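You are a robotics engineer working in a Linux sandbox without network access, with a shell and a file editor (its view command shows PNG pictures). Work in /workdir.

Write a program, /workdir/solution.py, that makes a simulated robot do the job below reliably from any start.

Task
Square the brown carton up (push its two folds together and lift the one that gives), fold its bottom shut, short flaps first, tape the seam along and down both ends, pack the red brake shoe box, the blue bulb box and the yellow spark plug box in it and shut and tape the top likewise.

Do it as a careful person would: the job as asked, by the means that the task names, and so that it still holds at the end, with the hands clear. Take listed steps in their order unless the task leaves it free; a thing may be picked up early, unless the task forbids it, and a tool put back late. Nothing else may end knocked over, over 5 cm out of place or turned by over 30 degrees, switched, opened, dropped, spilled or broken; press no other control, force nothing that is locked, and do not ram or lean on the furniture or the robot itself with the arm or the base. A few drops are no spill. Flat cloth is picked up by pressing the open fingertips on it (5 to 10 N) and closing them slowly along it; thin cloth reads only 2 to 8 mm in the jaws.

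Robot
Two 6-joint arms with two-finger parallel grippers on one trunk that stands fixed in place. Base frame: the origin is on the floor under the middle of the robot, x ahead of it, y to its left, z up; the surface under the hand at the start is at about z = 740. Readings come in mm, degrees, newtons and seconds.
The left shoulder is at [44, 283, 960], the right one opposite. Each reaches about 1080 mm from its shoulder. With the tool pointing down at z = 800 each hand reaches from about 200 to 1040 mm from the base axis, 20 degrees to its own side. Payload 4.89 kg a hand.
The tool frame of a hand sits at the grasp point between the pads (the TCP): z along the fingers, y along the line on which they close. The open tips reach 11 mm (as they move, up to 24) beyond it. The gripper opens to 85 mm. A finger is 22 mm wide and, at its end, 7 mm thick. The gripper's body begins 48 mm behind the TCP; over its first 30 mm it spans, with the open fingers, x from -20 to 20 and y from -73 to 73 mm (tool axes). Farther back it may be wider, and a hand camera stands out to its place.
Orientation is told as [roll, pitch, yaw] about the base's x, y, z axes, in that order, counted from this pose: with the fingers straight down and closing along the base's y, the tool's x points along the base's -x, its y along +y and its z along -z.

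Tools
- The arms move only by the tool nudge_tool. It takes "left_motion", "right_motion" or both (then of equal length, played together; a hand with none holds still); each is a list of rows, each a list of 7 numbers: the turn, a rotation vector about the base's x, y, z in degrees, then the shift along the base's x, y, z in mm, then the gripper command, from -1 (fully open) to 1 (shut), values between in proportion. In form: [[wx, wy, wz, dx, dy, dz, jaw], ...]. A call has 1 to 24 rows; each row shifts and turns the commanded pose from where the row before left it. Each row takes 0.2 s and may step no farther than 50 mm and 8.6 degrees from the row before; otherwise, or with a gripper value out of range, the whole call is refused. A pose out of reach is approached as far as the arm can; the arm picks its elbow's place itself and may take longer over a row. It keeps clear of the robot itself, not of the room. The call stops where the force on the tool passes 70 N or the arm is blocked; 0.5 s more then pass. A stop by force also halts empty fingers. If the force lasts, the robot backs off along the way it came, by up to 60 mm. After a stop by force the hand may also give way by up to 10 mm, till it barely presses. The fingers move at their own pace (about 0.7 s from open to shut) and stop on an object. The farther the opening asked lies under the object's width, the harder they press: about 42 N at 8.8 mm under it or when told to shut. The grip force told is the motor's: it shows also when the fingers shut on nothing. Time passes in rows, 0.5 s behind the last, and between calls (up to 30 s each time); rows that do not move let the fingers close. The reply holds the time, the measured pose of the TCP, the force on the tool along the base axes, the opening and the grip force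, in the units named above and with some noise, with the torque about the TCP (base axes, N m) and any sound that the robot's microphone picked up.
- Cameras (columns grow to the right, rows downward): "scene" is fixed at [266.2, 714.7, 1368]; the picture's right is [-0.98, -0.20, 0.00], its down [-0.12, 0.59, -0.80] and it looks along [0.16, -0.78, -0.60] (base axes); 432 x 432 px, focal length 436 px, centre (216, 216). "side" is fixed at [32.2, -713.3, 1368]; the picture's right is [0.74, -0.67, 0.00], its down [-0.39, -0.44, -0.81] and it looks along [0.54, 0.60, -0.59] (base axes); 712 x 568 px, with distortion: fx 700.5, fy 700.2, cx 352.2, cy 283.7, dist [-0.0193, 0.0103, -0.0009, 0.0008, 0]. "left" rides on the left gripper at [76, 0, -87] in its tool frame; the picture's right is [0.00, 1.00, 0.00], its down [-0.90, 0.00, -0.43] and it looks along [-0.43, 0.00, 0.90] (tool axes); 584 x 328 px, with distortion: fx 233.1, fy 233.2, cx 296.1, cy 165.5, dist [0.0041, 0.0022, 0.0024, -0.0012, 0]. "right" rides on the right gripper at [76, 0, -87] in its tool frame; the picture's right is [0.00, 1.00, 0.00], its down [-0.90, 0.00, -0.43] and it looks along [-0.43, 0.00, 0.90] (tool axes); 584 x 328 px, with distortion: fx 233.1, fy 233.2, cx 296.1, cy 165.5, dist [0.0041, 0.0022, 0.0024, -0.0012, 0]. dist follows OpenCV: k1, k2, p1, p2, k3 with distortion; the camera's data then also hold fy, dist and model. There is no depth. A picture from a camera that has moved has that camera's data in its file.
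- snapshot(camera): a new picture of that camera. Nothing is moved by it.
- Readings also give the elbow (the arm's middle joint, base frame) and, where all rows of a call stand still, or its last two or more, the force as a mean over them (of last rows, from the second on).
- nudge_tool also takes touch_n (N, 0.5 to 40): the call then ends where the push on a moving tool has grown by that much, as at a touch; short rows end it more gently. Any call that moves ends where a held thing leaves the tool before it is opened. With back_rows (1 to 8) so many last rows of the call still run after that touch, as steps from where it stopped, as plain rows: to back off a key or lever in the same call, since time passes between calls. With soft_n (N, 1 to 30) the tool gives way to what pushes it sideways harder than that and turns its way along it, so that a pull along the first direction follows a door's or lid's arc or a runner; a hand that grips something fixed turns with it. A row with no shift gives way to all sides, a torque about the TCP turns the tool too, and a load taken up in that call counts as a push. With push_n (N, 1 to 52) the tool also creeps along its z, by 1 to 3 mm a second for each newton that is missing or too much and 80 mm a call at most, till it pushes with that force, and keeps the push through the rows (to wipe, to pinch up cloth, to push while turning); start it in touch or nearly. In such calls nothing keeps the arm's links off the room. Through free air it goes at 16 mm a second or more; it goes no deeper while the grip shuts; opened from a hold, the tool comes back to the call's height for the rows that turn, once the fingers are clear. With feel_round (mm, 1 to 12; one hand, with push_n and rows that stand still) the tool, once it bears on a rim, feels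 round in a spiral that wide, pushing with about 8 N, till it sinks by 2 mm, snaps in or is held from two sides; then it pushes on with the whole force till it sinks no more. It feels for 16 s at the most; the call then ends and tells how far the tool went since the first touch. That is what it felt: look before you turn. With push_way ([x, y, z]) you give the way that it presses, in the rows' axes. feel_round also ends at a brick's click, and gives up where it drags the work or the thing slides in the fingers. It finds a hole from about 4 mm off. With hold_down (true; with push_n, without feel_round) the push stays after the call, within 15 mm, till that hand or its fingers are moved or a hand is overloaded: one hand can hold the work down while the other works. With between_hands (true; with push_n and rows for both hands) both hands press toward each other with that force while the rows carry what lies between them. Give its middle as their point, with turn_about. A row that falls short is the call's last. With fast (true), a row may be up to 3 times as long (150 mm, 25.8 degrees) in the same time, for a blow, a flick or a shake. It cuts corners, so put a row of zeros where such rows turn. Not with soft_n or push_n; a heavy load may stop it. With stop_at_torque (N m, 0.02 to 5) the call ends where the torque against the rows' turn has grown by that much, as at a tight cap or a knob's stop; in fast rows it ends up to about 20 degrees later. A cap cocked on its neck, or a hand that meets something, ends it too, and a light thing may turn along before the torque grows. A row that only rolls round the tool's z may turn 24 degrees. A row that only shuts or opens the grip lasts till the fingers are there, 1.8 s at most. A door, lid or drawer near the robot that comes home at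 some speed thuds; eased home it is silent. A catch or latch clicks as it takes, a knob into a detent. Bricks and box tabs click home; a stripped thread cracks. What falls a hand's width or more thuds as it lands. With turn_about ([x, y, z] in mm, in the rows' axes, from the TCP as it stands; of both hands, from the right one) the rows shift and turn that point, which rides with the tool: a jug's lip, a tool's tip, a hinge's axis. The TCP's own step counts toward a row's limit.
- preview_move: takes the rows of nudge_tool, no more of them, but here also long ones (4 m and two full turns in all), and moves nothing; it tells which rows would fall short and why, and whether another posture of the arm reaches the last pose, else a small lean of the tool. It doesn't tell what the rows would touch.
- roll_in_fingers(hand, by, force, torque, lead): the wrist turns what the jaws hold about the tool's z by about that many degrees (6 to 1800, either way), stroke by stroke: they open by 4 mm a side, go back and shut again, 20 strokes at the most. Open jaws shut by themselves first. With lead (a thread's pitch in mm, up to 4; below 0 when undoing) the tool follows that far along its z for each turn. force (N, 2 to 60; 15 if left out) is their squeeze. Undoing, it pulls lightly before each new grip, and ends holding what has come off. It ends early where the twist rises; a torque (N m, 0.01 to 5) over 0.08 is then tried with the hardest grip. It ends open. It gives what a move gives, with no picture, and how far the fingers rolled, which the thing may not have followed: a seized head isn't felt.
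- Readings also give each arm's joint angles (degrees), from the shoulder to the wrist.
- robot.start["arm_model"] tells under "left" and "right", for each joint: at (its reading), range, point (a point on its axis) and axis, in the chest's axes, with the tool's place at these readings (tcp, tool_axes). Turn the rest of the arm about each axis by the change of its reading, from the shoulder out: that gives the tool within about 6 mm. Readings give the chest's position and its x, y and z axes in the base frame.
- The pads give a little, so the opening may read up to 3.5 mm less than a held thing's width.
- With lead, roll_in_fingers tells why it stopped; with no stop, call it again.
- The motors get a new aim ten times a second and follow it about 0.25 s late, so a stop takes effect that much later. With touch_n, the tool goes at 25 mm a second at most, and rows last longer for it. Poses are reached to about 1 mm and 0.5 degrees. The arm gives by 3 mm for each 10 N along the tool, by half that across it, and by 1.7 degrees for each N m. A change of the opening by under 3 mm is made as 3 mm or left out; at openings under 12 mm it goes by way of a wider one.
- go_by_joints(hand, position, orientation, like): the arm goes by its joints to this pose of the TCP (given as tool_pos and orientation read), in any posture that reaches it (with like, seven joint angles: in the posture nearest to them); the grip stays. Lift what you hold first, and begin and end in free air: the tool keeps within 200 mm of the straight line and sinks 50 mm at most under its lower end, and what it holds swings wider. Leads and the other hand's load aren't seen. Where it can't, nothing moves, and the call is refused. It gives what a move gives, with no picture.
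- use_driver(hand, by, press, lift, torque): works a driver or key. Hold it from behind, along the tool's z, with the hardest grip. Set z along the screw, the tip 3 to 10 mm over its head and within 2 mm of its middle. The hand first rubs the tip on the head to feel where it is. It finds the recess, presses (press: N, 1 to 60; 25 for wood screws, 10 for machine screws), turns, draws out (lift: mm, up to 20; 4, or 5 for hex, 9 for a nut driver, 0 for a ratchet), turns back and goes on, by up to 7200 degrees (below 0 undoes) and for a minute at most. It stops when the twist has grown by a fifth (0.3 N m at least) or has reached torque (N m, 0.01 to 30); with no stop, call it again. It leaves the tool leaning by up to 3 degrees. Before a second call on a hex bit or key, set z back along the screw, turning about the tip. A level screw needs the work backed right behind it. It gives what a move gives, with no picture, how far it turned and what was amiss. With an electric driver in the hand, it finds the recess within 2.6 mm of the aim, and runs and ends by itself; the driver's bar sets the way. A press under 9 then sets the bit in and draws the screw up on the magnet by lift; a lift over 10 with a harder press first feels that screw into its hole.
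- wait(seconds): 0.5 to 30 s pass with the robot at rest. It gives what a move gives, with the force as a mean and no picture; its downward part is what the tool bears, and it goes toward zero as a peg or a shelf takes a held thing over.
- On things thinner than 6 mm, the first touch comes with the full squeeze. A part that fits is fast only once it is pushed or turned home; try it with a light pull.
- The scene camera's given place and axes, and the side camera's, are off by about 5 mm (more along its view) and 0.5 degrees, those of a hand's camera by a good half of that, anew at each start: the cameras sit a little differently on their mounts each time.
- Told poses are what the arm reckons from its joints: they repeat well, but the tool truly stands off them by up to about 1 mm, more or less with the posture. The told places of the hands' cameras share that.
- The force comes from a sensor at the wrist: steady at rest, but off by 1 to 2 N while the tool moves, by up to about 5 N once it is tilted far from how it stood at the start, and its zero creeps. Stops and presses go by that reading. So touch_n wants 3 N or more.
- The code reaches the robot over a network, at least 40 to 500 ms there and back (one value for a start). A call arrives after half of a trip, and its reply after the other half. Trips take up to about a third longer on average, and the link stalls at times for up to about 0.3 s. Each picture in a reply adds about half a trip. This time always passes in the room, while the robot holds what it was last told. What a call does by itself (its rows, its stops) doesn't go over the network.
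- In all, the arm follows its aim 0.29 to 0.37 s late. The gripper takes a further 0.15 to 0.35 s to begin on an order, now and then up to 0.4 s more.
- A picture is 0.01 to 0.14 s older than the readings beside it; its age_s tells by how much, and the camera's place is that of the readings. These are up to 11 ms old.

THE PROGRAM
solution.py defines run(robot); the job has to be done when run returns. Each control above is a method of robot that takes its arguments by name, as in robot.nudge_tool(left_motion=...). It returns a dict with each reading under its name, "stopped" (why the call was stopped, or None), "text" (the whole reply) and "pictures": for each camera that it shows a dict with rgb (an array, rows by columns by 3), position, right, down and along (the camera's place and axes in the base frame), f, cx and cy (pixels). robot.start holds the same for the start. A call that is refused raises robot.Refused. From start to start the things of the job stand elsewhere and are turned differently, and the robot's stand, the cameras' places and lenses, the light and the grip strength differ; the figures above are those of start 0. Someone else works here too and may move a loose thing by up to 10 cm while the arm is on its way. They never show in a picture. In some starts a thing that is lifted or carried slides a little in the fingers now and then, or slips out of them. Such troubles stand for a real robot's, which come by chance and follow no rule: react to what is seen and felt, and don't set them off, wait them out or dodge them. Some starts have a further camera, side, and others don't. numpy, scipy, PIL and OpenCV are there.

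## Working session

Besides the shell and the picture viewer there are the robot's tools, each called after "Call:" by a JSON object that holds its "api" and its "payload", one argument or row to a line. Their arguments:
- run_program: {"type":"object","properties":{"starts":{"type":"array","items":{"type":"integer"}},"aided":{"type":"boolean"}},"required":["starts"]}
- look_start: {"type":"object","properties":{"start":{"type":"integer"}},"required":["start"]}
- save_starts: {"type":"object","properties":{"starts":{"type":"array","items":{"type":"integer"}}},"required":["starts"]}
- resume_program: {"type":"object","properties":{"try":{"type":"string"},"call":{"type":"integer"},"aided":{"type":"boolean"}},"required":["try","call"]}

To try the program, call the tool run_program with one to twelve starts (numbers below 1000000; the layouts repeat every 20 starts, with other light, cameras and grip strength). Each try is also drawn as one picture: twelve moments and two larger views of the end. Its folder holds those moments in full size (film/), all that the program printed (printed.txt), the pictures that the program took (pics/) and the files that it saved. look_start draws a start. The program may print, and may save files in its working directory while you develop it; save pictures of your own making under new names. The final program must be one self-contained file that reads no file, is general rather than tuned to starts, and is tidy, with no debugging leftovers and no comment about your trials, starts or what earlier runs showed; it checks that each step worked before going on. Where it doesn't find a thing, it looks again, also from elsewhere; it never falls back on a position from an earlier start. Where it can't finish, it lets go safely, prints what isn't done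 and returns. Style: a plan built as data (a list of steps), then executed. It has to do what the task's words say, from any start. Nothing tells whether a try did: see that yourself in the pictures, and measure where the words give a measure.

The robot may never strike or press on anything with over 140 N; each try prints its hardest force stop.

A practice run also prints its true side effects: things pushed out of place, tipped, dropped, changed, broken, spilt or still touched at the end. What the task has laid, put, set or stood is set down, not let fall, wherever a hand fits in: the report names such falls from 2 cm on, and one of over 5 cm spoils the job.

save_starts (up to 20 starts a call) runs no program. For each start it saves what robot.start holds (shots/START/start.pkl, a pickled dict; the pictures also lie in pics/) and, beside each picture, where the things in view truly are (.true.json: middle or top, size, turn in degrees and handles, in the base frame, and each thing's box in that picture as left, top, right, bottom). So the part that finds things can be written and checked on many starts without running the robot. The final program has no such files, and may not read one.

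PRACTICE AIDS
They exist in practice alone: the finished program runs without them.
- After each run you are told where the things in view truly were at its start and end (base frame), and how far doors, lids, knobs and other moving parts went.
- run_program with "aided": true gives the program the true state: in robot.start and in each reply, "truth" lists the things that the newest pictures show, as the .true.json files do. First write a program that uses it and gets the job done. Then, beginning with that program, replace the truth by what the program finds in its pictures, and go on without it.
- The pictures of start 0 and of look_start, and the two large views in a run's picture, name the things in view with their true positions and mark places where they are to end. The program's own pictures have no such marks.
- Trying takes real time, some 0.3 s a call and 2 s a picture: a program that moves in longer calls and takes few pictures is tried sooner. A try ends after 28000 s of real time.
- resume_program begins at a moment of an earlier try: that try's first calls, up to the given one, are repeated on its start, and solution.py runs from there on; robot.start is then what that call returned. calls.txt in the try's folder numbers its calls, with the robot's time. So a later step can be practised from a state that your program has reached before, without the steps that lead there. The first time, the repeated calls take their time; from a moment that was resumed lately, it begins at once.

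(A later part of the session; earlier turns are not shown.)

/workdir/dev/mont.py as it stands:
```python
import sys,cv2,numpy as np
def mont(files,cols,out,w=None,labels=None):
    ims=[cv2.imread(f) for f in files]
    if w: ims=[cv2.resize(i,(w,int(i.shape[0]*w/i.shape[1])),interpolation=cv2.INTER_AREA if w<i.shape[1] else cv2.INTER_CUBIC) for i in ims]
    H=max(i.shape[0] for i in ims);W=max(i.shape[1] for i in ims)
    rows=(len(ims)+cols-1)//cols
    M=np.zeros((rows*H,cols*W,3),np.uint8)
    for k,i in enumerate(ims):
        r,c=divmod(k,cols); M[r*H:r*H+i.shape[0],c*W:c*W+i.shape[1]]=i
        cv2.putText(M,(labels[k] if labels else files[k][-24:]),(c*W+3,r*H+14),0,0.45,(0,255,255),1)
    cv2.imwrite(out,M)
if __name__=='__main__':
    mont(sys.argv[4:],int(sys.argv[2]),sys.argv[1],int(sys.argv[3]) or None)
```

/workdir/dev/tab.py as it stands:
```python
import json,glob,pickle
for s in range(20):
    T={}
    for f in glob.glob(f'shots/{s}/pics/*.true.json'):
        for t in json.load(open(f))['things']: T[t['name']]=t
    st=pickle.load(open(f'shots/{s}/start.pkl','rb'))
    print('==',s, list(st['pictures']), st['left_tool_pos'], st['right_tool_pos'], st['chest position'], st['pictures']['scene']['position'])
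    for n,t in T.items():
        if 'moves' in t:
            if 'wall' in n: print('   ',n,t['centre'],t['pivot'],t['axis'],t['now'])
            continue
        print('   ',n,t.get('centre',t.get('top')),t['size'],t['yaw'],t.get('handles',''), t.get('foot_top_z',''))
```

```bash
cd /workdir; sed -i "s/t\['size'\],t\['yaw'\]/t.get('size'),t.get('yaw')/" dev/tab.py; python3 dev/tab.py | sed -n '/== 6/,$p' | grep -v -e 'left wall' -e 'right wall' -e 'inside' -e 'blue bulb' -e 'yellow spark' -e 'red brake'
```

```text
== 6 ['scene', 'right', 'left', 'side'] [549.4, 110.2, 990.0] [660.9, -448.2, 1035.5] [0.0, 0.0, 960.1] [  355.1 -1199.7  2144.5]
    brown carton [376.0, -216.0, 742.0] [240.0, 101.0, 4.0] -28.0  [740.0, 743.0]
    spares board [366.0, 158.0, 749.0] [160.0, 280.0, 18.0] -23.0  [740.0, 758.0]
    water tub [766.0, 250.0, 767.0] [175.0, 135.0, 55.0] -90.0  [740.0, 795.0]
    brown carton back wall [526.0, -295.0, 752.0] [632.0, -350.0, 750.0] [-0.46, -0.89, 0.0] 178.0
    carton leaflet [811.0, -206.0, 873.0] [420.0, 193.0, 265.0] -83.0  [740.0, 1005.0]
    red tape gun [432.0, -598.0, 769.0] [307.0, 125.0, 58.0] -9.0 [[336.0, -601.0, 769.0]] [740.0, 798.0]
    yellow duster [609.0, -793.0, 762.0] None None  
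== 7 ['scene', 'right', 'left', 'side'] [701.3, 391.9, 1039.9] [547.7, -118.7, 1088.2] [0.1, 0.1, 960.1] [ 256.3 -625.2 1533.5]
    water tub [816.0, 350.0, 767.0] [175.0, 135.0, 55.0] -90.0  [740.0, 795.0]
    brown carton back wall [393.0, -204.0, 752.0] [375.0, -323.0, 750.0] [-0.99, 0.15, 0.0] 178.0
    carton leaflet [837.0, -19.0, 873.0] [420.0, 193.0, 265.0] -84.0  [740.0, 1005.0]
    spares board [437.0, 250.0, 749.0] [160.0, 280.0, 18.0] -83.0  [740.0, 758.0]
== 8 ['scene', 'right', 'left', 'side'] [688.7, 264.8, 1034.1] [593.6, -307.4, 983.2] [0.1, -0.2, 960.0] [ 281.1  394.4 1655.7]
    brown carton back wall [426.0, -339.0, 752.0] [430.0, -459.0, 750.0] [-1.0, -0.04, 0.0] 178.0
    water tub [816.0, 250.0, 767.0] [175.0, 135.0, 55.0] -90.0  [740.0, 795.0]
    carton leaflet [844.0, -120.0, 873.0] [420.0, 193.0, 265.0] -96.0  [740.0, 1005.0]
    spares board [489.0, 150.0, 749.0] [160.0, 280.0, 18.0] 138.0  [740.0, 758.0]
== 9 ['scene', 'right', 'left', 'side'] [550.8, 103.3, 1077.5] [635.8, -459.4, 986.8] [-0.1, 0.0, 959.9] [  27.  -706.4 1412.2]
    brown carton [433.0, -202.0, 742.0] [240.0, 101.0, 4.0] -36.0  [740.0, 743.0]
    carton leaflet [826.0, -333.0, 873.0] [420.0, 193.0, 265.0] -102.0  [740.0, 1005.0]
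    brown carton back wall [571.0, -301.0, 752.0] [668.0, -371.0, 750.0] [-0.58, -0.81, 0.0] 178.0
    red tape gun [469.0, -650.0, 769.0] [307.0, 125.0, 58.0] -4.0 [[374.0, -660.0, 769.0]] [740.0, 798.0]
    spares board [390.0, 87.0, 749.0] [160.0, 280.0, 18.0] 81.0  [740.0, 758.0]
    water tub [766.0, 200.0, 767.0] [175.0, 135.0, 55.0] -90.0  [740.0, 795.0]
== 10 ['scene', 'right', 'left', 'side'] [550.3, 105.4, 1045.0] [670.9, -363.7, 1047.1] [0.1, -0.1, 960.0] [ 324.2 -845.7 1386.9]
    brown carton [410.0, -176.0, 742.0] [240.0, 101.0, 4.0] -98.0  [740.0, 743.0]
    carton leaflet [810.0, -202.0, 873.0] [420.0, 193.0, 265.0] -78.0  [740.0, 1005.0]
    spares board [364.0, 133.0, 749.0] [160.0, 280.0, 18.0] -147.0  [740.0, 758.0]
    water tub [766.0, 200.0, 767.0] [175.0, 135.0, 55.0] -90.0  [740.0, 795.0]
    brown carton back wall [386.0, -344.0, 752.0] [368.0, -463.0, 750.0] [-0.99, 0.14, 0.0] 178.0
== 11 ['scene', 'right', 'left', 'side'] [548.5, 118.1, 1088.8] [677.3, -413.9, 1086.8] [0.1, -0.1, 959.9] [ 164.2 -764.  1492.4]
    brown carton [381.0, -140.0, 742.0] [240.0, 101.0, 4.0] -92.0  [740.0, 743.0]
    carton leaflet [767.0, -201.0, 873.0] [420.0, 193.0, 265.0] -99.0  [740.0, 1005.0]
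    spares board [374.0, 116.0, 749.0] [160.0, 280.0, 18.0] -91.0  [740.0, 758.0]
    red tape gun [389.0, -544.0, 769.0] [307.0, 125.0, 58.0] -1.0 [[295.0, -559.0, 769.0]] [740.0, 798.0]
    water tub [766.0, 300.0, 767.0] [175.0, 135.0, 55.0] -90.0  [740.0, 795.0]
== 12 ['scene', 'right', 'left', 'side'] [531.0, 178.8, 1029.5] [531.8, -315.9, 1079.0] [0.1, 0.0, 960.0] [  42.3 -664.6 1459.2]
    brown carton [472.0, -182.0, 742.0] [240.0, 101.0, 4.0] -88.0  [740.0, 743.0]
    spares board [445.0, 178.0, 749.0] [160.0, 280.0, 18.0] 124.0  [740.0, 758.0]
    brown carton back wall [479.0, -352.0, 752.0] [483.0, -472.0, 750.0] [-1.0, -0.04, 0.0] 178.0
    water tub [816.0, 250.0, 767.0] [175.0, 135.0, 55.0] -90.0  [740.0, 795.0]
    red tape gun [461.0, -590.0, 769.0] [307.0, 125.0, 58.0] 0.0 [[367.0, -607.0, 769.0]] [740.0, 798.0]
== 13 ['scene', 'right', 'left', 'side'] [540.0, 150.7, 1065.1] [483.2, -284.4, 1090.9] [-0.2, 0.1, 960.0] [ 164.5  661.2 1350.9]
    brown carton [345.0, -159.0, 742.0] [240.0, 101.0, 4.0] -63.0  [740.0, 743.0]
    brown carton back wall [423.0, -310.0, 752.0] [478.0, -417.0, 750.0] [-0.89, -0.46, 0.0] 178.0
    spares board [381.0, 188.0, 749.0] [160.0, 280.0, 18.0] -36.0  [740.0, 758.0]
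    water tub [766.0, 300.0, 767.0] [175.0, 135.0, 55.0] -90.0  [740.0, 795.0]
== 14 ['scene', 'right', 'left', 'side'] [582.1, 170.4, 1024.6] [531.8, -329.7, 1066.1] [-0.0, 0.0, 959.9] [   38.2 -1038.9  1680. ]
    brown carton [433.0, -199.0, 742.0] [240.0, 101.0, 4.0] -92.0  [740.0, 743.0]
    spares board [508.0, 170.0, 749.0] [160.0, 280.0, 18.0] 111.0  [740.0, 758.0]
    brown carton back wall [426.0, -368.0, 752.0] [422.0, -488.0, 750.0] [-1.0, 0.04, 0.0] 178.0
    water tub [816.0, 250.0, 767.0] [175.0, 135.0, 55.0] -90.0  [740.0, 795.0]
== 15 ['scene', 'right', 'left', 'side'] [595.7, 184.7, 1052.3] [499.4, -363.9, 1082.1] [0.0, 0.2, 960.1] [ 111.4 -821.7 1404.6]
    brown carton [495.0, -230.0, 742.0] [240.0, 101.0, 4.0] -86.0  [740.0, 743.0]
    spares board [515.0, 152.0, 749.0] [160.0, 280.0, 18.0] -174.0  [740.0, 758.0]
    brown carton back wall [508.0, -399.0, 752.0] [517.0, -519.0, 750.0] [-1.0, -0.07, 0.0] 178.0
    water tub [816.0, 250.0, 767.0] [175.0, 135.0, 55.0] -90.0  [740.0, 795.0]
== 16 ['scene', 'right', 'left', 'side'] [554.9, 241.4, 995.5] [591.5, -232.5, 1024.9] [0.1, 0.1, 959.9] [ 277.5 -745.6 1394.5]
    brown carton [421.0, -77.0, 742.0] [240.0, 101.0, 4.0] 4.0  [740.0, 743.0]
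    spares board [518.0, 266.0, 749.0] [160.0, 280.0, 18.0] -12.0  [740.0, 758.0]
    carton leaflet [844.0, -237.0, 873.0] [420.0, 193.0, 265.0] -101.0  [740.0, 1005.0]
    brown carton back wall [591.0, -65.0, 752.0] [710.0, -57.0, 750.0] [0.07, -1.0, 0.0] 178.0
    water tub [816.0, 350.0, 767.0] [175.0, 135.0, 55.0] -90.0  [740.0, 795.0]
== 17 ['scene', 'right', 'left', 'side'] [639.2, 301.1, 1072.6] [660.4, -283.0, 1045.8] [0.1, -0.1, 960.2] [-112.7  257.4 1573.7]
    brown carton [355.0, -119.0, 742.0] [240.0, 101.0, 4.0] -89.0  [740.0, 743.0]
    carton leaflet [787.0, -106.0, 873.0] [420.0, 193.0, 265.0] -71.0  [740.0, 1005.0]
    water tub [766.0, 300.0, 767.0] [175.0, 135.0, 55.0] -90.0  [740.0, 795.0]
    spares board [398.0, 206.0, 749.0] [160.0, 280.0, 18.0] -29.0  [740.0, 758.0]
    brown carton back wall [359.0, -288.0, 752.0] [362.0, -408.0, 750.0] [-1.0, -0.02, 0.0] 178.0
== 18 ['scene', 'right', 'left', 'side'] [537.2, 160.2, 1015.9] [491.3, -346.2, 1063.1] [-0.1, 0.1, 960.1] [ 144.3  323.6 1585.1]
    brown carton [381.0, -183.0, 742.0] [240.0, 101.0, 4.0] -68.0  [740.0, 743.0]
    spares board [378.0, 124.0, 749.0] [160.0, 280.0, 18.0] -3.0  [740.0, 758.0]
    brown carton back wall [445.0, -341.0, 752.0] [490.0, -452.0, 750.0] [-0.93, -0.38, 0.0] 178.0
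    red tape gun [446.0, -603.0, 769.0] [307.0, 125.0, 58.0] -4.0 [[351.0, -615.0, 769.0]] [740.0, 798.0]
    water tub [816.0, 250.0, 767.0] [175.0, 135.0, 55.0] -90.0  [740.0, 795.0]
== 19 ['scene', 'right', 'left', 'side'] [629.2, 216.6, 1052.7] [635.3, -321.7, 988.9] [-0.1, -0.0, 960.2] [ 226.8 -903.3 1781.1]
    carton leaflet [827.0, -228.0, 873.0] [420.0, 193.0, 265.0] -103.0  [740.0, 1005.0]
    brown carton back wall [397.0, -295.0, 752.0] [416.0, -414.0, 750.0] [-0.99, -0.16, 0.0] 178.0
    water tub [816.0, 250.0, 767.0] [175.0, 135.0, 55.0] -90.0  [740.0, 795.0]
    red tape gun [484.0, -594.0, 769.0] [307.0, 125.0, 58.0] 7.0 [[393.0, -621.0, 769.0]] [740.0, 798.0]
    spares board [412.0, 178.0, 749.0] [160.0, 280.0, 18.0] 17.0  [740.0, 758.0]
```

View /tmp/a.png

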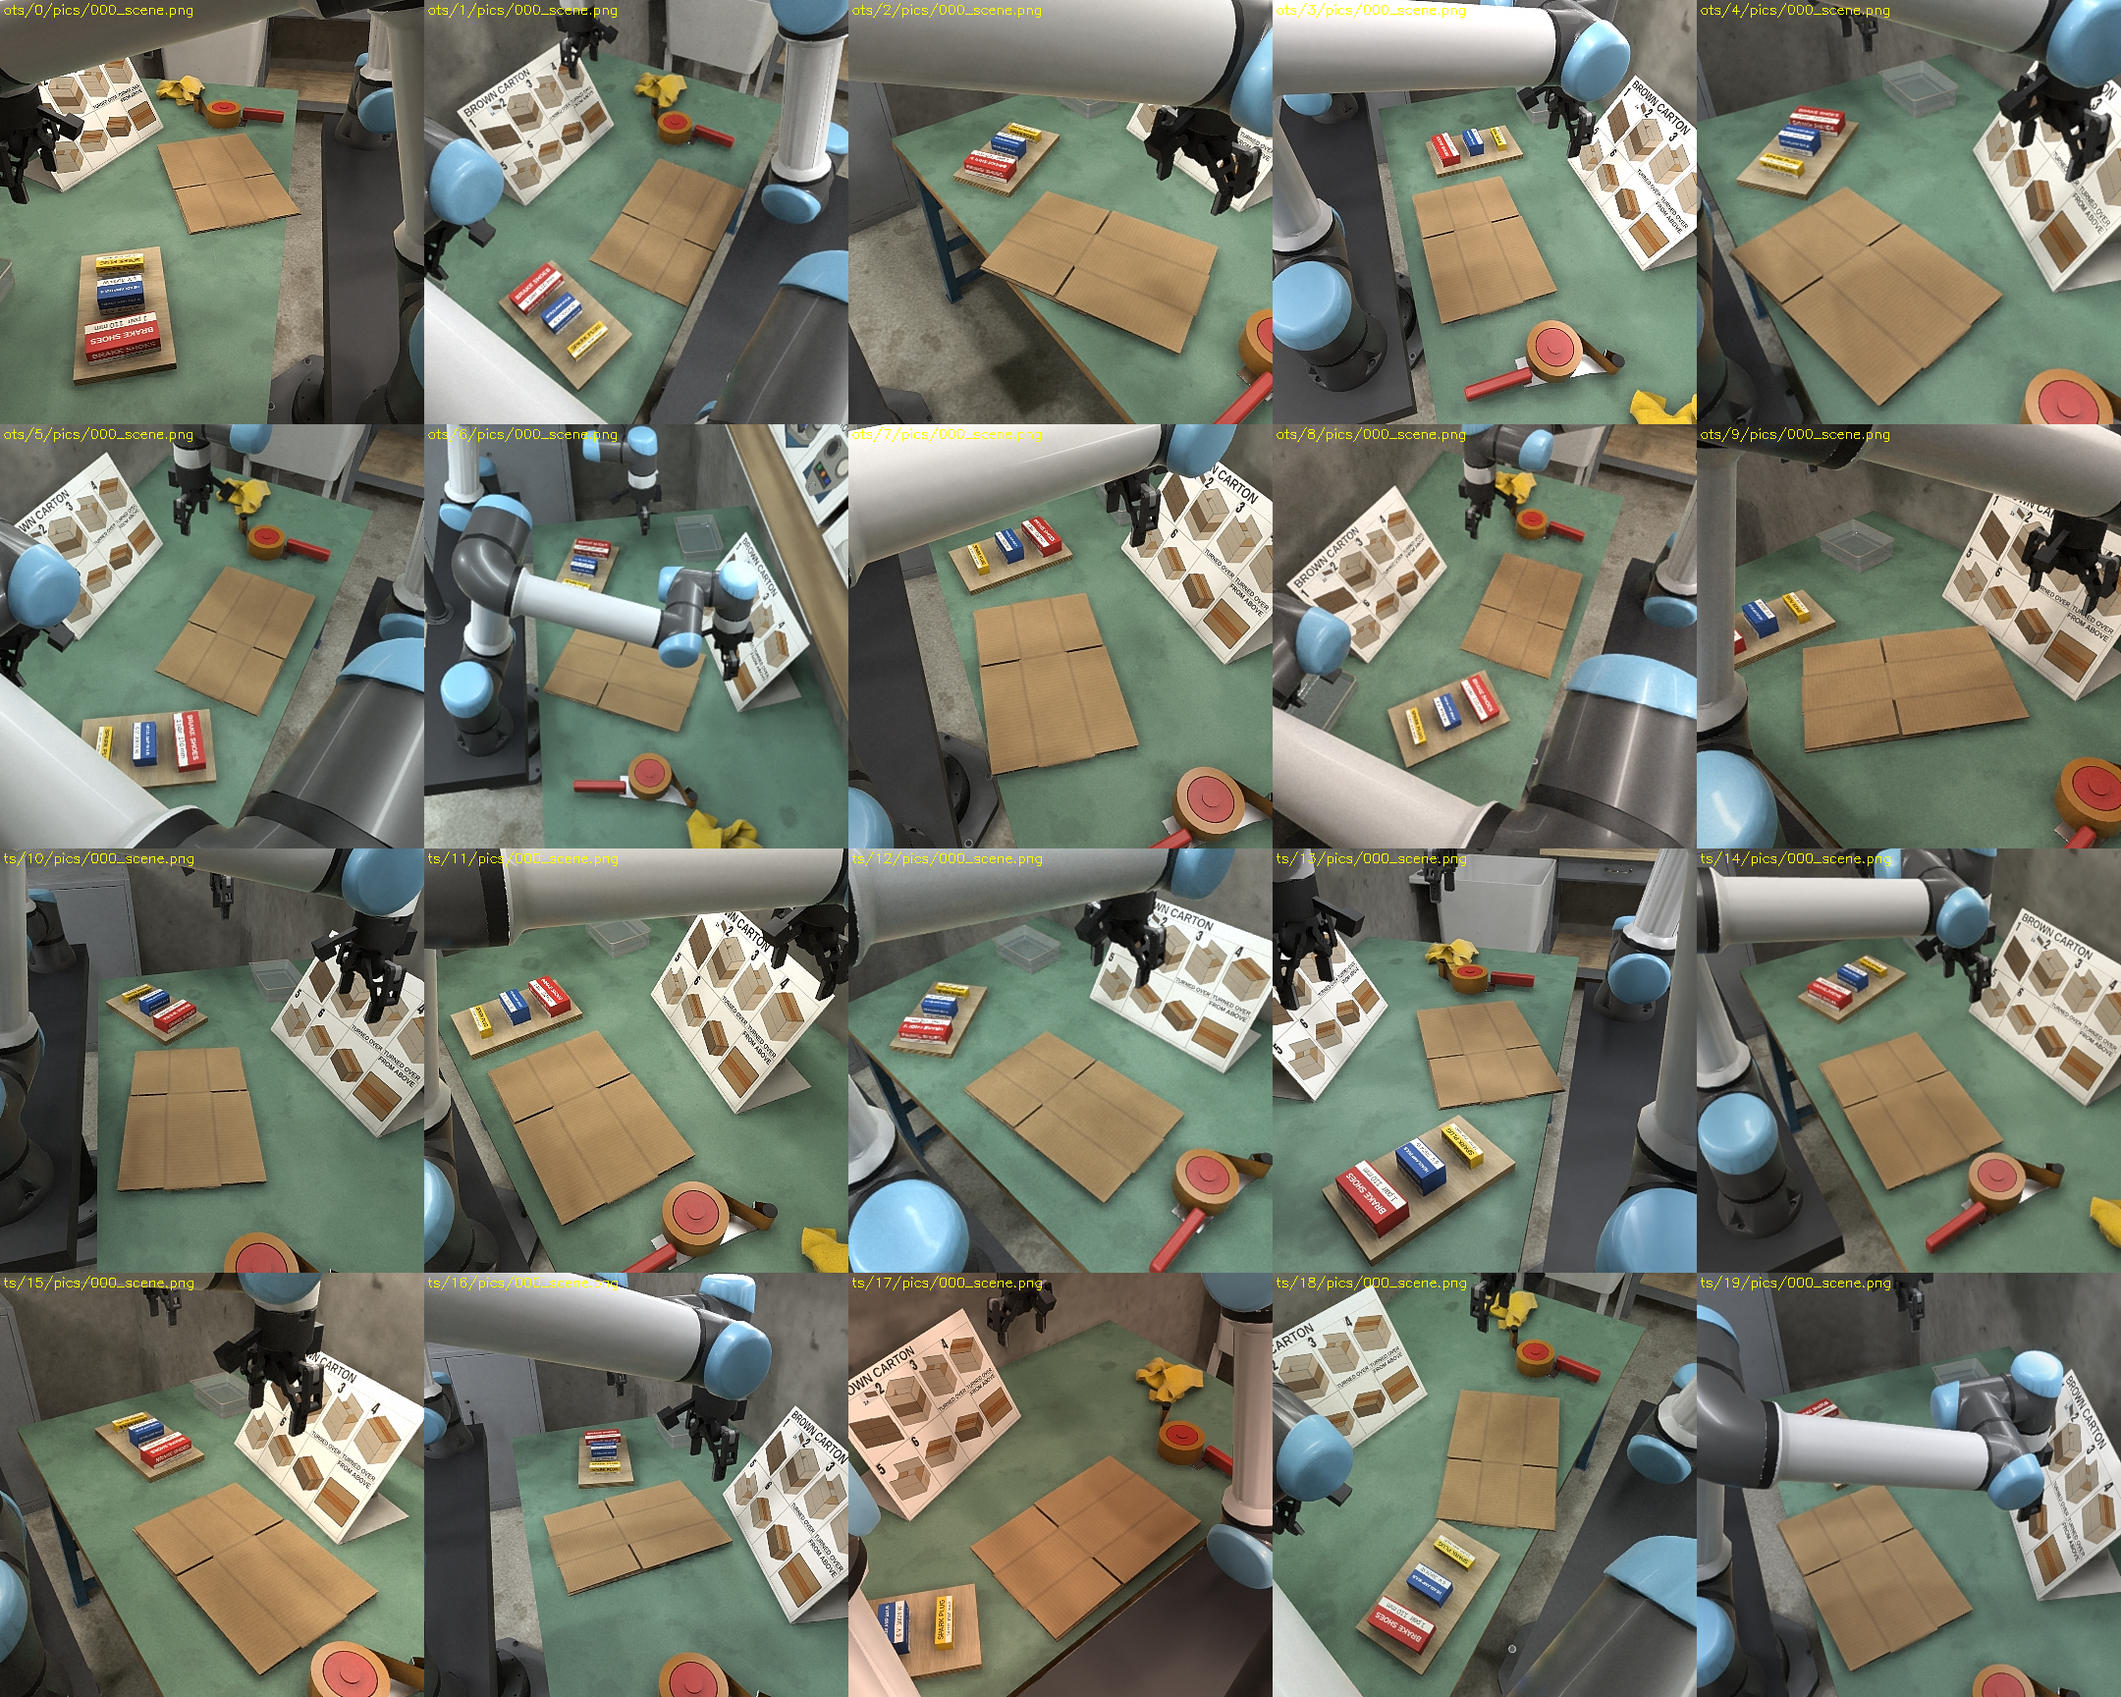

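View /tmp/b.png

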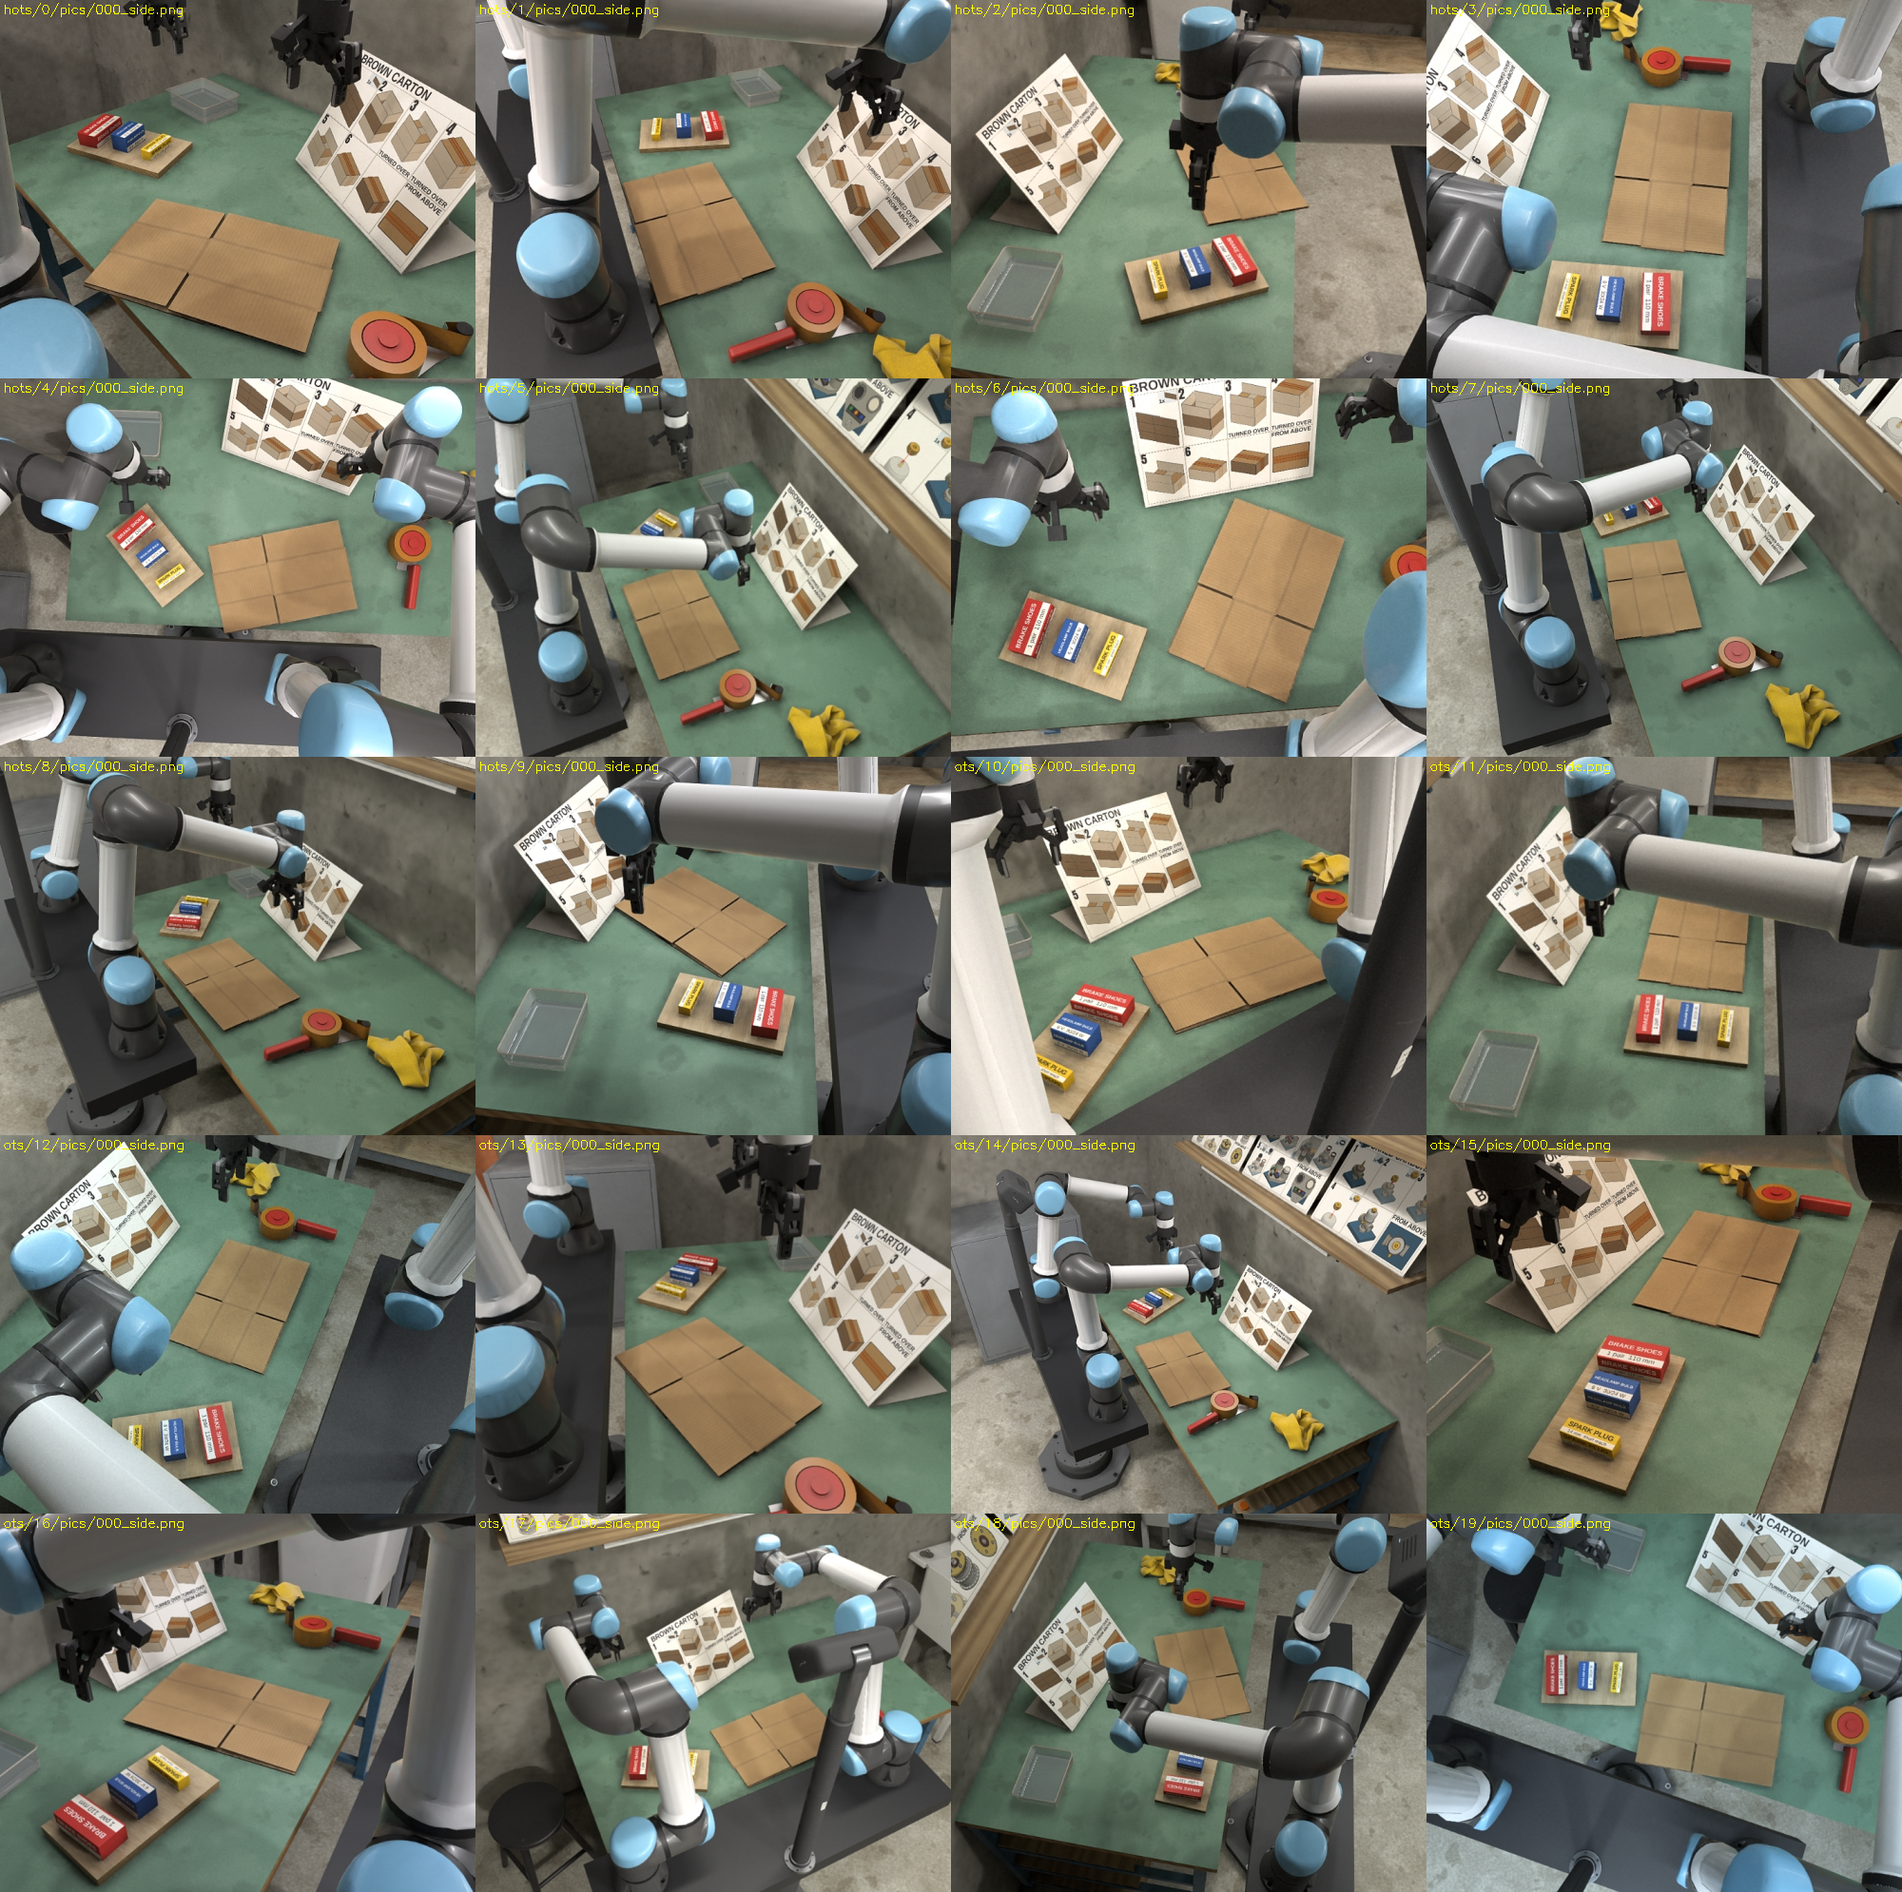

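```bash
cd /workdir; python3 -c "
import numpy,scipy,cv2,PIL; print(numpy.__version__,scipy.__version__,cv2.__version__,PIL.__version__)"
cat > dev/lib0.py <<'EOF'
import numpy as np, cv2, json, pickle
from scipy.spatial.transform import Rotation as Rot
R0=np.diag([-1.,1.,-1.])
def unit(v):
    v=np.asarray(v,float); return v/np.linalg.norm(v)
def rot(axis,deg): return Rot.from_rotvec(unit(axis)*np.radians(deg)).as_matrix()
def from_rpy(o): return Rot.from_euler('xyz',o,degrees=True).as_matrix()@R0
def to_rpy(R): return Rot.from_matrix(R@R0.T).as_euler('xyz',degrees=True)
def frame(z,x):
    z=unit(z); x=np.asarray(x,float); x=unit(x-z*(x@z)); return np.column_stack([x,np.cross(z,x),z])
class Bot:
    def __init__(s,robot):
        s.r=robot; s.last=robot.start; s.jaw={'left':-1,'right':-1}
    def pose(s,h): return np.array(s.last[h+'_tool_pos'],float), from_rpy(s.last[h+'_orientation'])
    def rows(s,h,p,R,step=45,ang=8,n=None):
        p0,Ra=s.pose(h); w=Rot.from_matrix(R@Ra.T).as_rotvec(degrees=True); d=np.asarray(p)-p0
        n=n or int(max(1,np.ceil(np.linalg.norm(d)/step),np.ceil(np.linalg.norm(w)/ang)))
        return [[*map(float,w/n),*map(float,d/n),s.jaw[h]] for _ in range(n)]
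    def move(s,h,p,R=None,step=45,ang=8,**k):
        if R is None: R=s.pose(h)[1]
        rows=s.rows(h,p,R,step,ang)
        for i in range(0,len(rows),24):
            s.last=s.r.nudge_tool(**{h+'_motion':rows[i:i+24]},**k)
            if s.last['stopped']: print('stopped',s.last['stopped']); break
        return s.last
    def snap(s,c,name):
        r=s.r.snapshot(camera=c); pic=r['pictures'][c]
        pickle.dump(pic,open(name+'.pkl','wb')); return r
def look_pose(target,direction,dist,xhint):
    """tool pose whose camera looks along direction at target"""
    Rc=frame(direction,xhint)
    R=Rc@rot([0,1,0],25.53)
    cam=np.asarray(target)-unit(direction)*dist
    return cam-R@np.array([76,0,-87.]),R
EOF
cat dev/lib0.py > solution.py; cat >> solution.py <<'EOF'
def run(robot):
    b=Bot(robot)
    T={t['name']:t for t in robot.start['truth']['things']} if isinstance(robot.start['truth'],dict) else {t['name']:t for t in robot.start['truth']}
    print(type(robot.start['truth']), list(T))
    g=np.array(T['red tape gun']['centre'])
    r=b.move('right',[560,-275,1100])
    print(r['text']); print(list(r), list(r['pictures']))
    lf=np.array(T['carton leaflet']['centre'])
    p,R=look_pose(lf,[0.75,-0.28,-0.55],300,[-1,0,-1]); print(p,to_rpy(R))
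    b.move('right',p,R); b.snap('right','leaf')
    b.move('right',[450,-400,1050],R0)
    tip=g+[110,-25,0]
    views=[(g,[0,0,-1],270,[-1,0,0]),(g+[70,0,0],[0,0,-1],190,[-1,0,0]),(tip,[0,0,-1],150,[-1,0,0]),
      (tip,[0,-0.6,-0.8],170,[0,1,0]),(g,[0,-0.6,-0.8],260,[0,1,0]),(tip,[0,0,-1],250,[-1,0,0]),(tip,[0,0.6,-0.8],170,[0,-1,0]),(g,[0,0.6,-0.8],260,[0,-1,0])]
    for i,v in enumerate(views):
        p,R=look_pose(*v); print(i,p,to_rpy(R))
        r=b.move('right',p,R); print(r['right_tool_pos'],r['right_orientation'],r['right_joint angles'],r['t']); b.snap('right','gun%d'%i)
EOF
```

```text
2.3.5 1.16.1 4.12.0 12.3.0
```

Call:
{"api": "run_program", "payload": {
  "starts": [0],
  "aided": true
}}

```text
start 0: the program ran to its end; ended at 27 s after 20 calls; force stops 0; side effects: none; picture: runs/002_start0/film.png
truly, at the start (base frame, mm): brown carton middle [386.0, -152.0, 742.0], turned -63.0 degrees; red brake shoe box middle [491.0, 324.0, 776.0], turned 26.0 degrees; brown carton inside top [347.0, -172.0, 828.0], turned -63.0 degrees; blue bulb box middle [524.0, 240.0, 780.0], turned 22.0 degrees; yellow spark plug box middle [556.0, 162.0, 771.0], turned 19.0 degrees; spares board middle [524.0, 240.0, 749.0], turned 22.0 degrees; water tub middle [816.0, 300.0, 767.0], turned -90.0 degrees; brown carton back top flap middle [547.0, -261.0, 752.0], turned to 0.0 degrees (shut 90.0, open 0.0); carton leaflet middle [819.0, -310.0, 873.0], turned -111.0 degrees; brown carton back wall middle [464.0, -303.0, 752.0], turned to 178.0 degrees (shut 90.0, open 0.0); brown carton front top flap middle [470.0, -109.0, 742.0], turned to 0.0 degrees (shut 90.0, open 0.0); brown carton back bottom flap middle [380.0, -346.0, 752.0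], turned to 0.0 degrees (shut 90.0, open 0.0); brown carton right bottom flap middle [399.0, -376.0, 745.0], turned to -0.0 degrees (shut 90.0, open 0.0); brown carton left top flap middle [450.0, -80.0, 749.0], turned to 0.0 degrees (shut 90.0, open 0.0); brown carton left wall middle [370.0, -121.0, 749.0], turned to 2.0 degrees (shut 90.0, open 0.0); red tape gun middle [439.0, -561.0, 769.0], turned -3.0 degrees
truly, at the end (base frame, mm): brown carton middle [386.0, -152.0, 742.0], turned -63.0 degrees; red brake shoe box middle [491.0, 324.0, 776.0], turned 26.0 degrees; brown carton inside top [347.0, -172.0, 828.0], turned -63.0 degrees; blue bulb box middle [524.0, 240.0, 780.0], turned 22.0 degrees; yellow spark plug box middle [556.0, 162.0, 771.0], turned 19.0 degrees; red tape gun middle [439.0, -561.0, 769.0], turned -3.0 degrees; spares board middle [524.0, 240.0, 749.0], turned 22.0 degrees; yellow duster middle [659.0, -743.0, 762.0], its own corners [[718.0, -720.0, 745.0], [765.0, -784.0, 757.0], [609.0, -685.0, 783.0], [654.0, -653.0, 741.0]], 20% lying open; brown carton right bottom flap middle [399.0, -376.0, 745.0], turned to -0.0 degrees (shut 90.0, open 0.0); water tub middle [816.0, 300.0, 767.0], turned -90.0 degrees; brown carton back bottom flap middle [380.0, -346.0, 752.0], turned to 0.0 degrees (shut 90.0, open 0.0); brown carton right wall middle [480.0, -335.0, 745.0], turned to 2.0 degrees (shut 90.0, open 0.0); brown carton back wall middle [464.0, -303.0, 752.0], turned to 178.0 degrees (shut 90.0, open 0.0); brown carton right top flap middle [560.0, -294.0, 745.0], turned to -0.0 degrees (shut 90.0, open 0.0); brown carton back top flap middle [547.0, -261.0, 752.0], turned to 0.0 degrees (shut 90.0, open 0.0); brown carton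 left top flap middle [450.0, -80.0, 749.0], turned to 0.0 degrees (shut 90.0, open 0.0)
truly, parts that move: brown carton back top flap turns from 90 (shut) to 0 (open) degrees: 0 at the start, 0 to 0 on the way, 0 at the end; brown carton back wall turns from 90 (shut) to 0 (open) degrees: 178 at the start, 178 to 178 on the way, 178 at the end; brown carton front top flap turns from 90 (shut) to 0 (open) degrees: 0 at the start, 0 to 0 on the way, 0 at the end; brown carton back bottom flap turns from 90 (shut) to 0 (open) degrees: 0 at the start, 0 to 0 on the way, 0 at the end; brown carton right bottom flap turns from 90 (shut) to 0 (open) degrees: -0 at the start, -0 to -0 on the way, -0 at the end; brown carton left top flap turns from 90 (shut) to 0 (open) degrees: 0 at the start, 0 to 0 on the way, 0 at the end; brown carton left wall turns from 90 (shut) to 0 (open) degrees: 2 at the start, 2 to 2 on the way, 2 at the end; brown carton front bottom flap turns from 90 (shut) to 0 (open) degrees: 0 at the start, 0 to 0 on the way, 0 at the end
.03, -0.01, 0.0]
left_grip_width: 85.3
left_finger_force: 0.1
left_joint angles: [6.8, 18.7, 0.0, 90.2, 109.0, 90.0, 6.8]
left_elbow: [195.1, 396.9, 1362.1]
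right_tool_pos: [559.6, -275.1, 1099.6]
right_orientation: [0.0, -0.1, 0.0]
right_wrist_force: [-0.3, -0.2, 0.0]
right_wrist_torque: [0.02, -0.03, -0.01]
right_grip_width: 85.3
right_finger_force: 0.1
right_joint angles: [1.2, 1.7, 0.0, 94.7, 96.5, 90.0, 1.2]
right_elbow: [72.1, -413.0, 1384.9]
right joints allow a turn about the tool's z of: [170.0, -170.0]
chest position: [0.1, 0.2, 960.1]
chest axes: [[1.0, 0.0, 0.0], [0.0, 1.0, 0.0], [0.0, 0.0, 1.0]]
['stopped', 'text', 't', 'left_tool_pos', 'left_orientation', 'left_wrist_force', 'left_wrist_torque', 'left_grip_width', 'left_finger_force', 'left_joint angles', 'left_elbow', 'right_tool_pos', 'right_orientation', 'right_wrist_force', 'right_wrist_torque', 'right_grip_width', 'right_finger_force', 'right_joint angles', 'right_elbow', "right joints allow a turn about the tool's z of", 'chest position', 'chest axes', 'truth', 'pictures'] []
[ 691.94445807 -254.27184785 1004.68230732] [-13.55006975 -28.4302719   -5.60950756]
0 [ 470.08376482 -561.          927.73994623] [ 0.   25.53  0.  ]
[470.1, -561.0, 928.6] [0.2, 25.4, -0.1] [-30.0, 11.1, 0.0, 108.2, 96.8, 102.2, -27.4] 9.4
1 [ 540.08376482 -561.          847.73994623] [ 0.   25.53  0.  ]
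[540.2, -560.6, 847.0] [-0.4, 25.8, 0.0] [-26.2, 25.6, 0.0, 101.9, 104.2, 101.4, -24.0] 11.1
2 [ 580.08376482 -586.          807.73994623] [ 0.   25.53  0.  ]
[580.1, -586.5, 808.5] [0.3, 25.2, 0.3] [-27.0, 33.6, 0.0, 95.6, 106.4, 101.0, -25.0] 12.5
3 [ 549.         -575.62304412  834.64221588] [  0.         -11.33989765 -90.        ]
[548.4, -575.4, 834.4] [0.0, -11.4, -90.2] [-27.9, 18.1, 0.0, 122.2, 145.7, 100.1, 61.8] 16.0
4 [ 439.         -496.62304412  906.64221588] [  0.         -11.33989765 -90.        ]
[440.0, -496.4, 907.2] [0.0, -11.3, -89.9] [-25.0, -6.5, 0.0, 135.4, 133.8, 100.2, 64.5] 17.9
5 [ 580.08376482 -586.          907.73994623] [ 0.   25.53  0.  ]
[580.2, -586.6, 907.0] [0.0, 25.6, 0.2] [-26.9, 26.5, 0.0, 90.1, 93.5, 101.3, -24.8] 21.3
6 [ 549.         -596.37695588  834.64221588] [  0.         -11.33989765  90.        ]
[548.8, -596.8, 835.1] [0.0, -11.0, 89.8] [-39.0, 19.6, 0.0, 115.1, 127.7, 81.4, -129.3] 24.8
7 [ 439.         -625.37695588  906.64221588] [  0.         -11.33989765  90.        ]
[438.9, -625.0, 906.3] [-0.1, -11.5, 89.8] [-50.9, 2.1, 0.0, 123.1, 116.3, 82.6, -141.2] 26.4
```

```bash
cd /workdir; ls -R runs/002_start0 | head -70; cat runs/002_start0/calls.txt | cut -c1-200 | head; head -5 runs/002_start0/printed.txt
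```

```text
runs/002_start0:
calls.txt
film
film.png
gun0.pkl
gun1.pkl
gun2.pkl
gun3.pkl
gun4.pkl
gun5.pkl
gun6.pkl
gun7.pkl
leaf.pkl
pics
printed.txt
solution.py

runs/002_start0/film:
00_0s.png
01_0s.png
02_7s.png
03_7s.png
04_13s.png
05_13s.png
06_18s.png
07_18s.png
08_25s.png
09_25s.png
10_27s.png
11_27s.png

runs/002_start0/pics:
000_left.json
000_left.png
000_right.json
000_right.png
000_scene.json
000_scene.png
000_side.json
000_side.png
003_right.json
003_right.png
007_right.json
007_right.png
009_right.json
009_right.png
012_right.json
012_right.png
014_right.json
014_right.png
017_right.json
017_right.png
019_right.json
019_right.png
022_right.json
022_right.png
024_right.json
024_right.png
1 1.2 s nudge_tool
2 3.1 s nudge_tool
3 3.3 s snapshot
4 6.6 s nudge_tool
5 9.4 s nudge_tool
6 9.5 s snapshot
7 11.1 s nudge_tool
8 11.2 s snapshot
9 12.5 s nudge_tool
10 12.7 s snapshot
<class 'list'> ['brown carton', 'red brake shoe box', 'brown carton inside', 'blue bulb box', 'yellow spark plug box', 'spares board', 'water tub', 'brown carton back top flap', 'carton leaflet', 'brown carton back wall', 'brown carton front top flap', 'brown carton back bottom flap', 'brown carton right bottom flap', 'brown carton left top flap', 'brown carton left wall', 'red tape gun']
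t: 1.2
left_tool_pos: [647.1, 214.8, 993.1]
left_orientation: [0.0, 0.0, -0.1]
left_wrist_force: [0.0, -0.1, -0.2]
```

```bash
cd /workdir; python3 dev/mont.py /tmp/a.png 2 900 runs/002_start0/pics/0{03,07,09,12,14,17,22,24}_right.png
```

```text
(no output)
```

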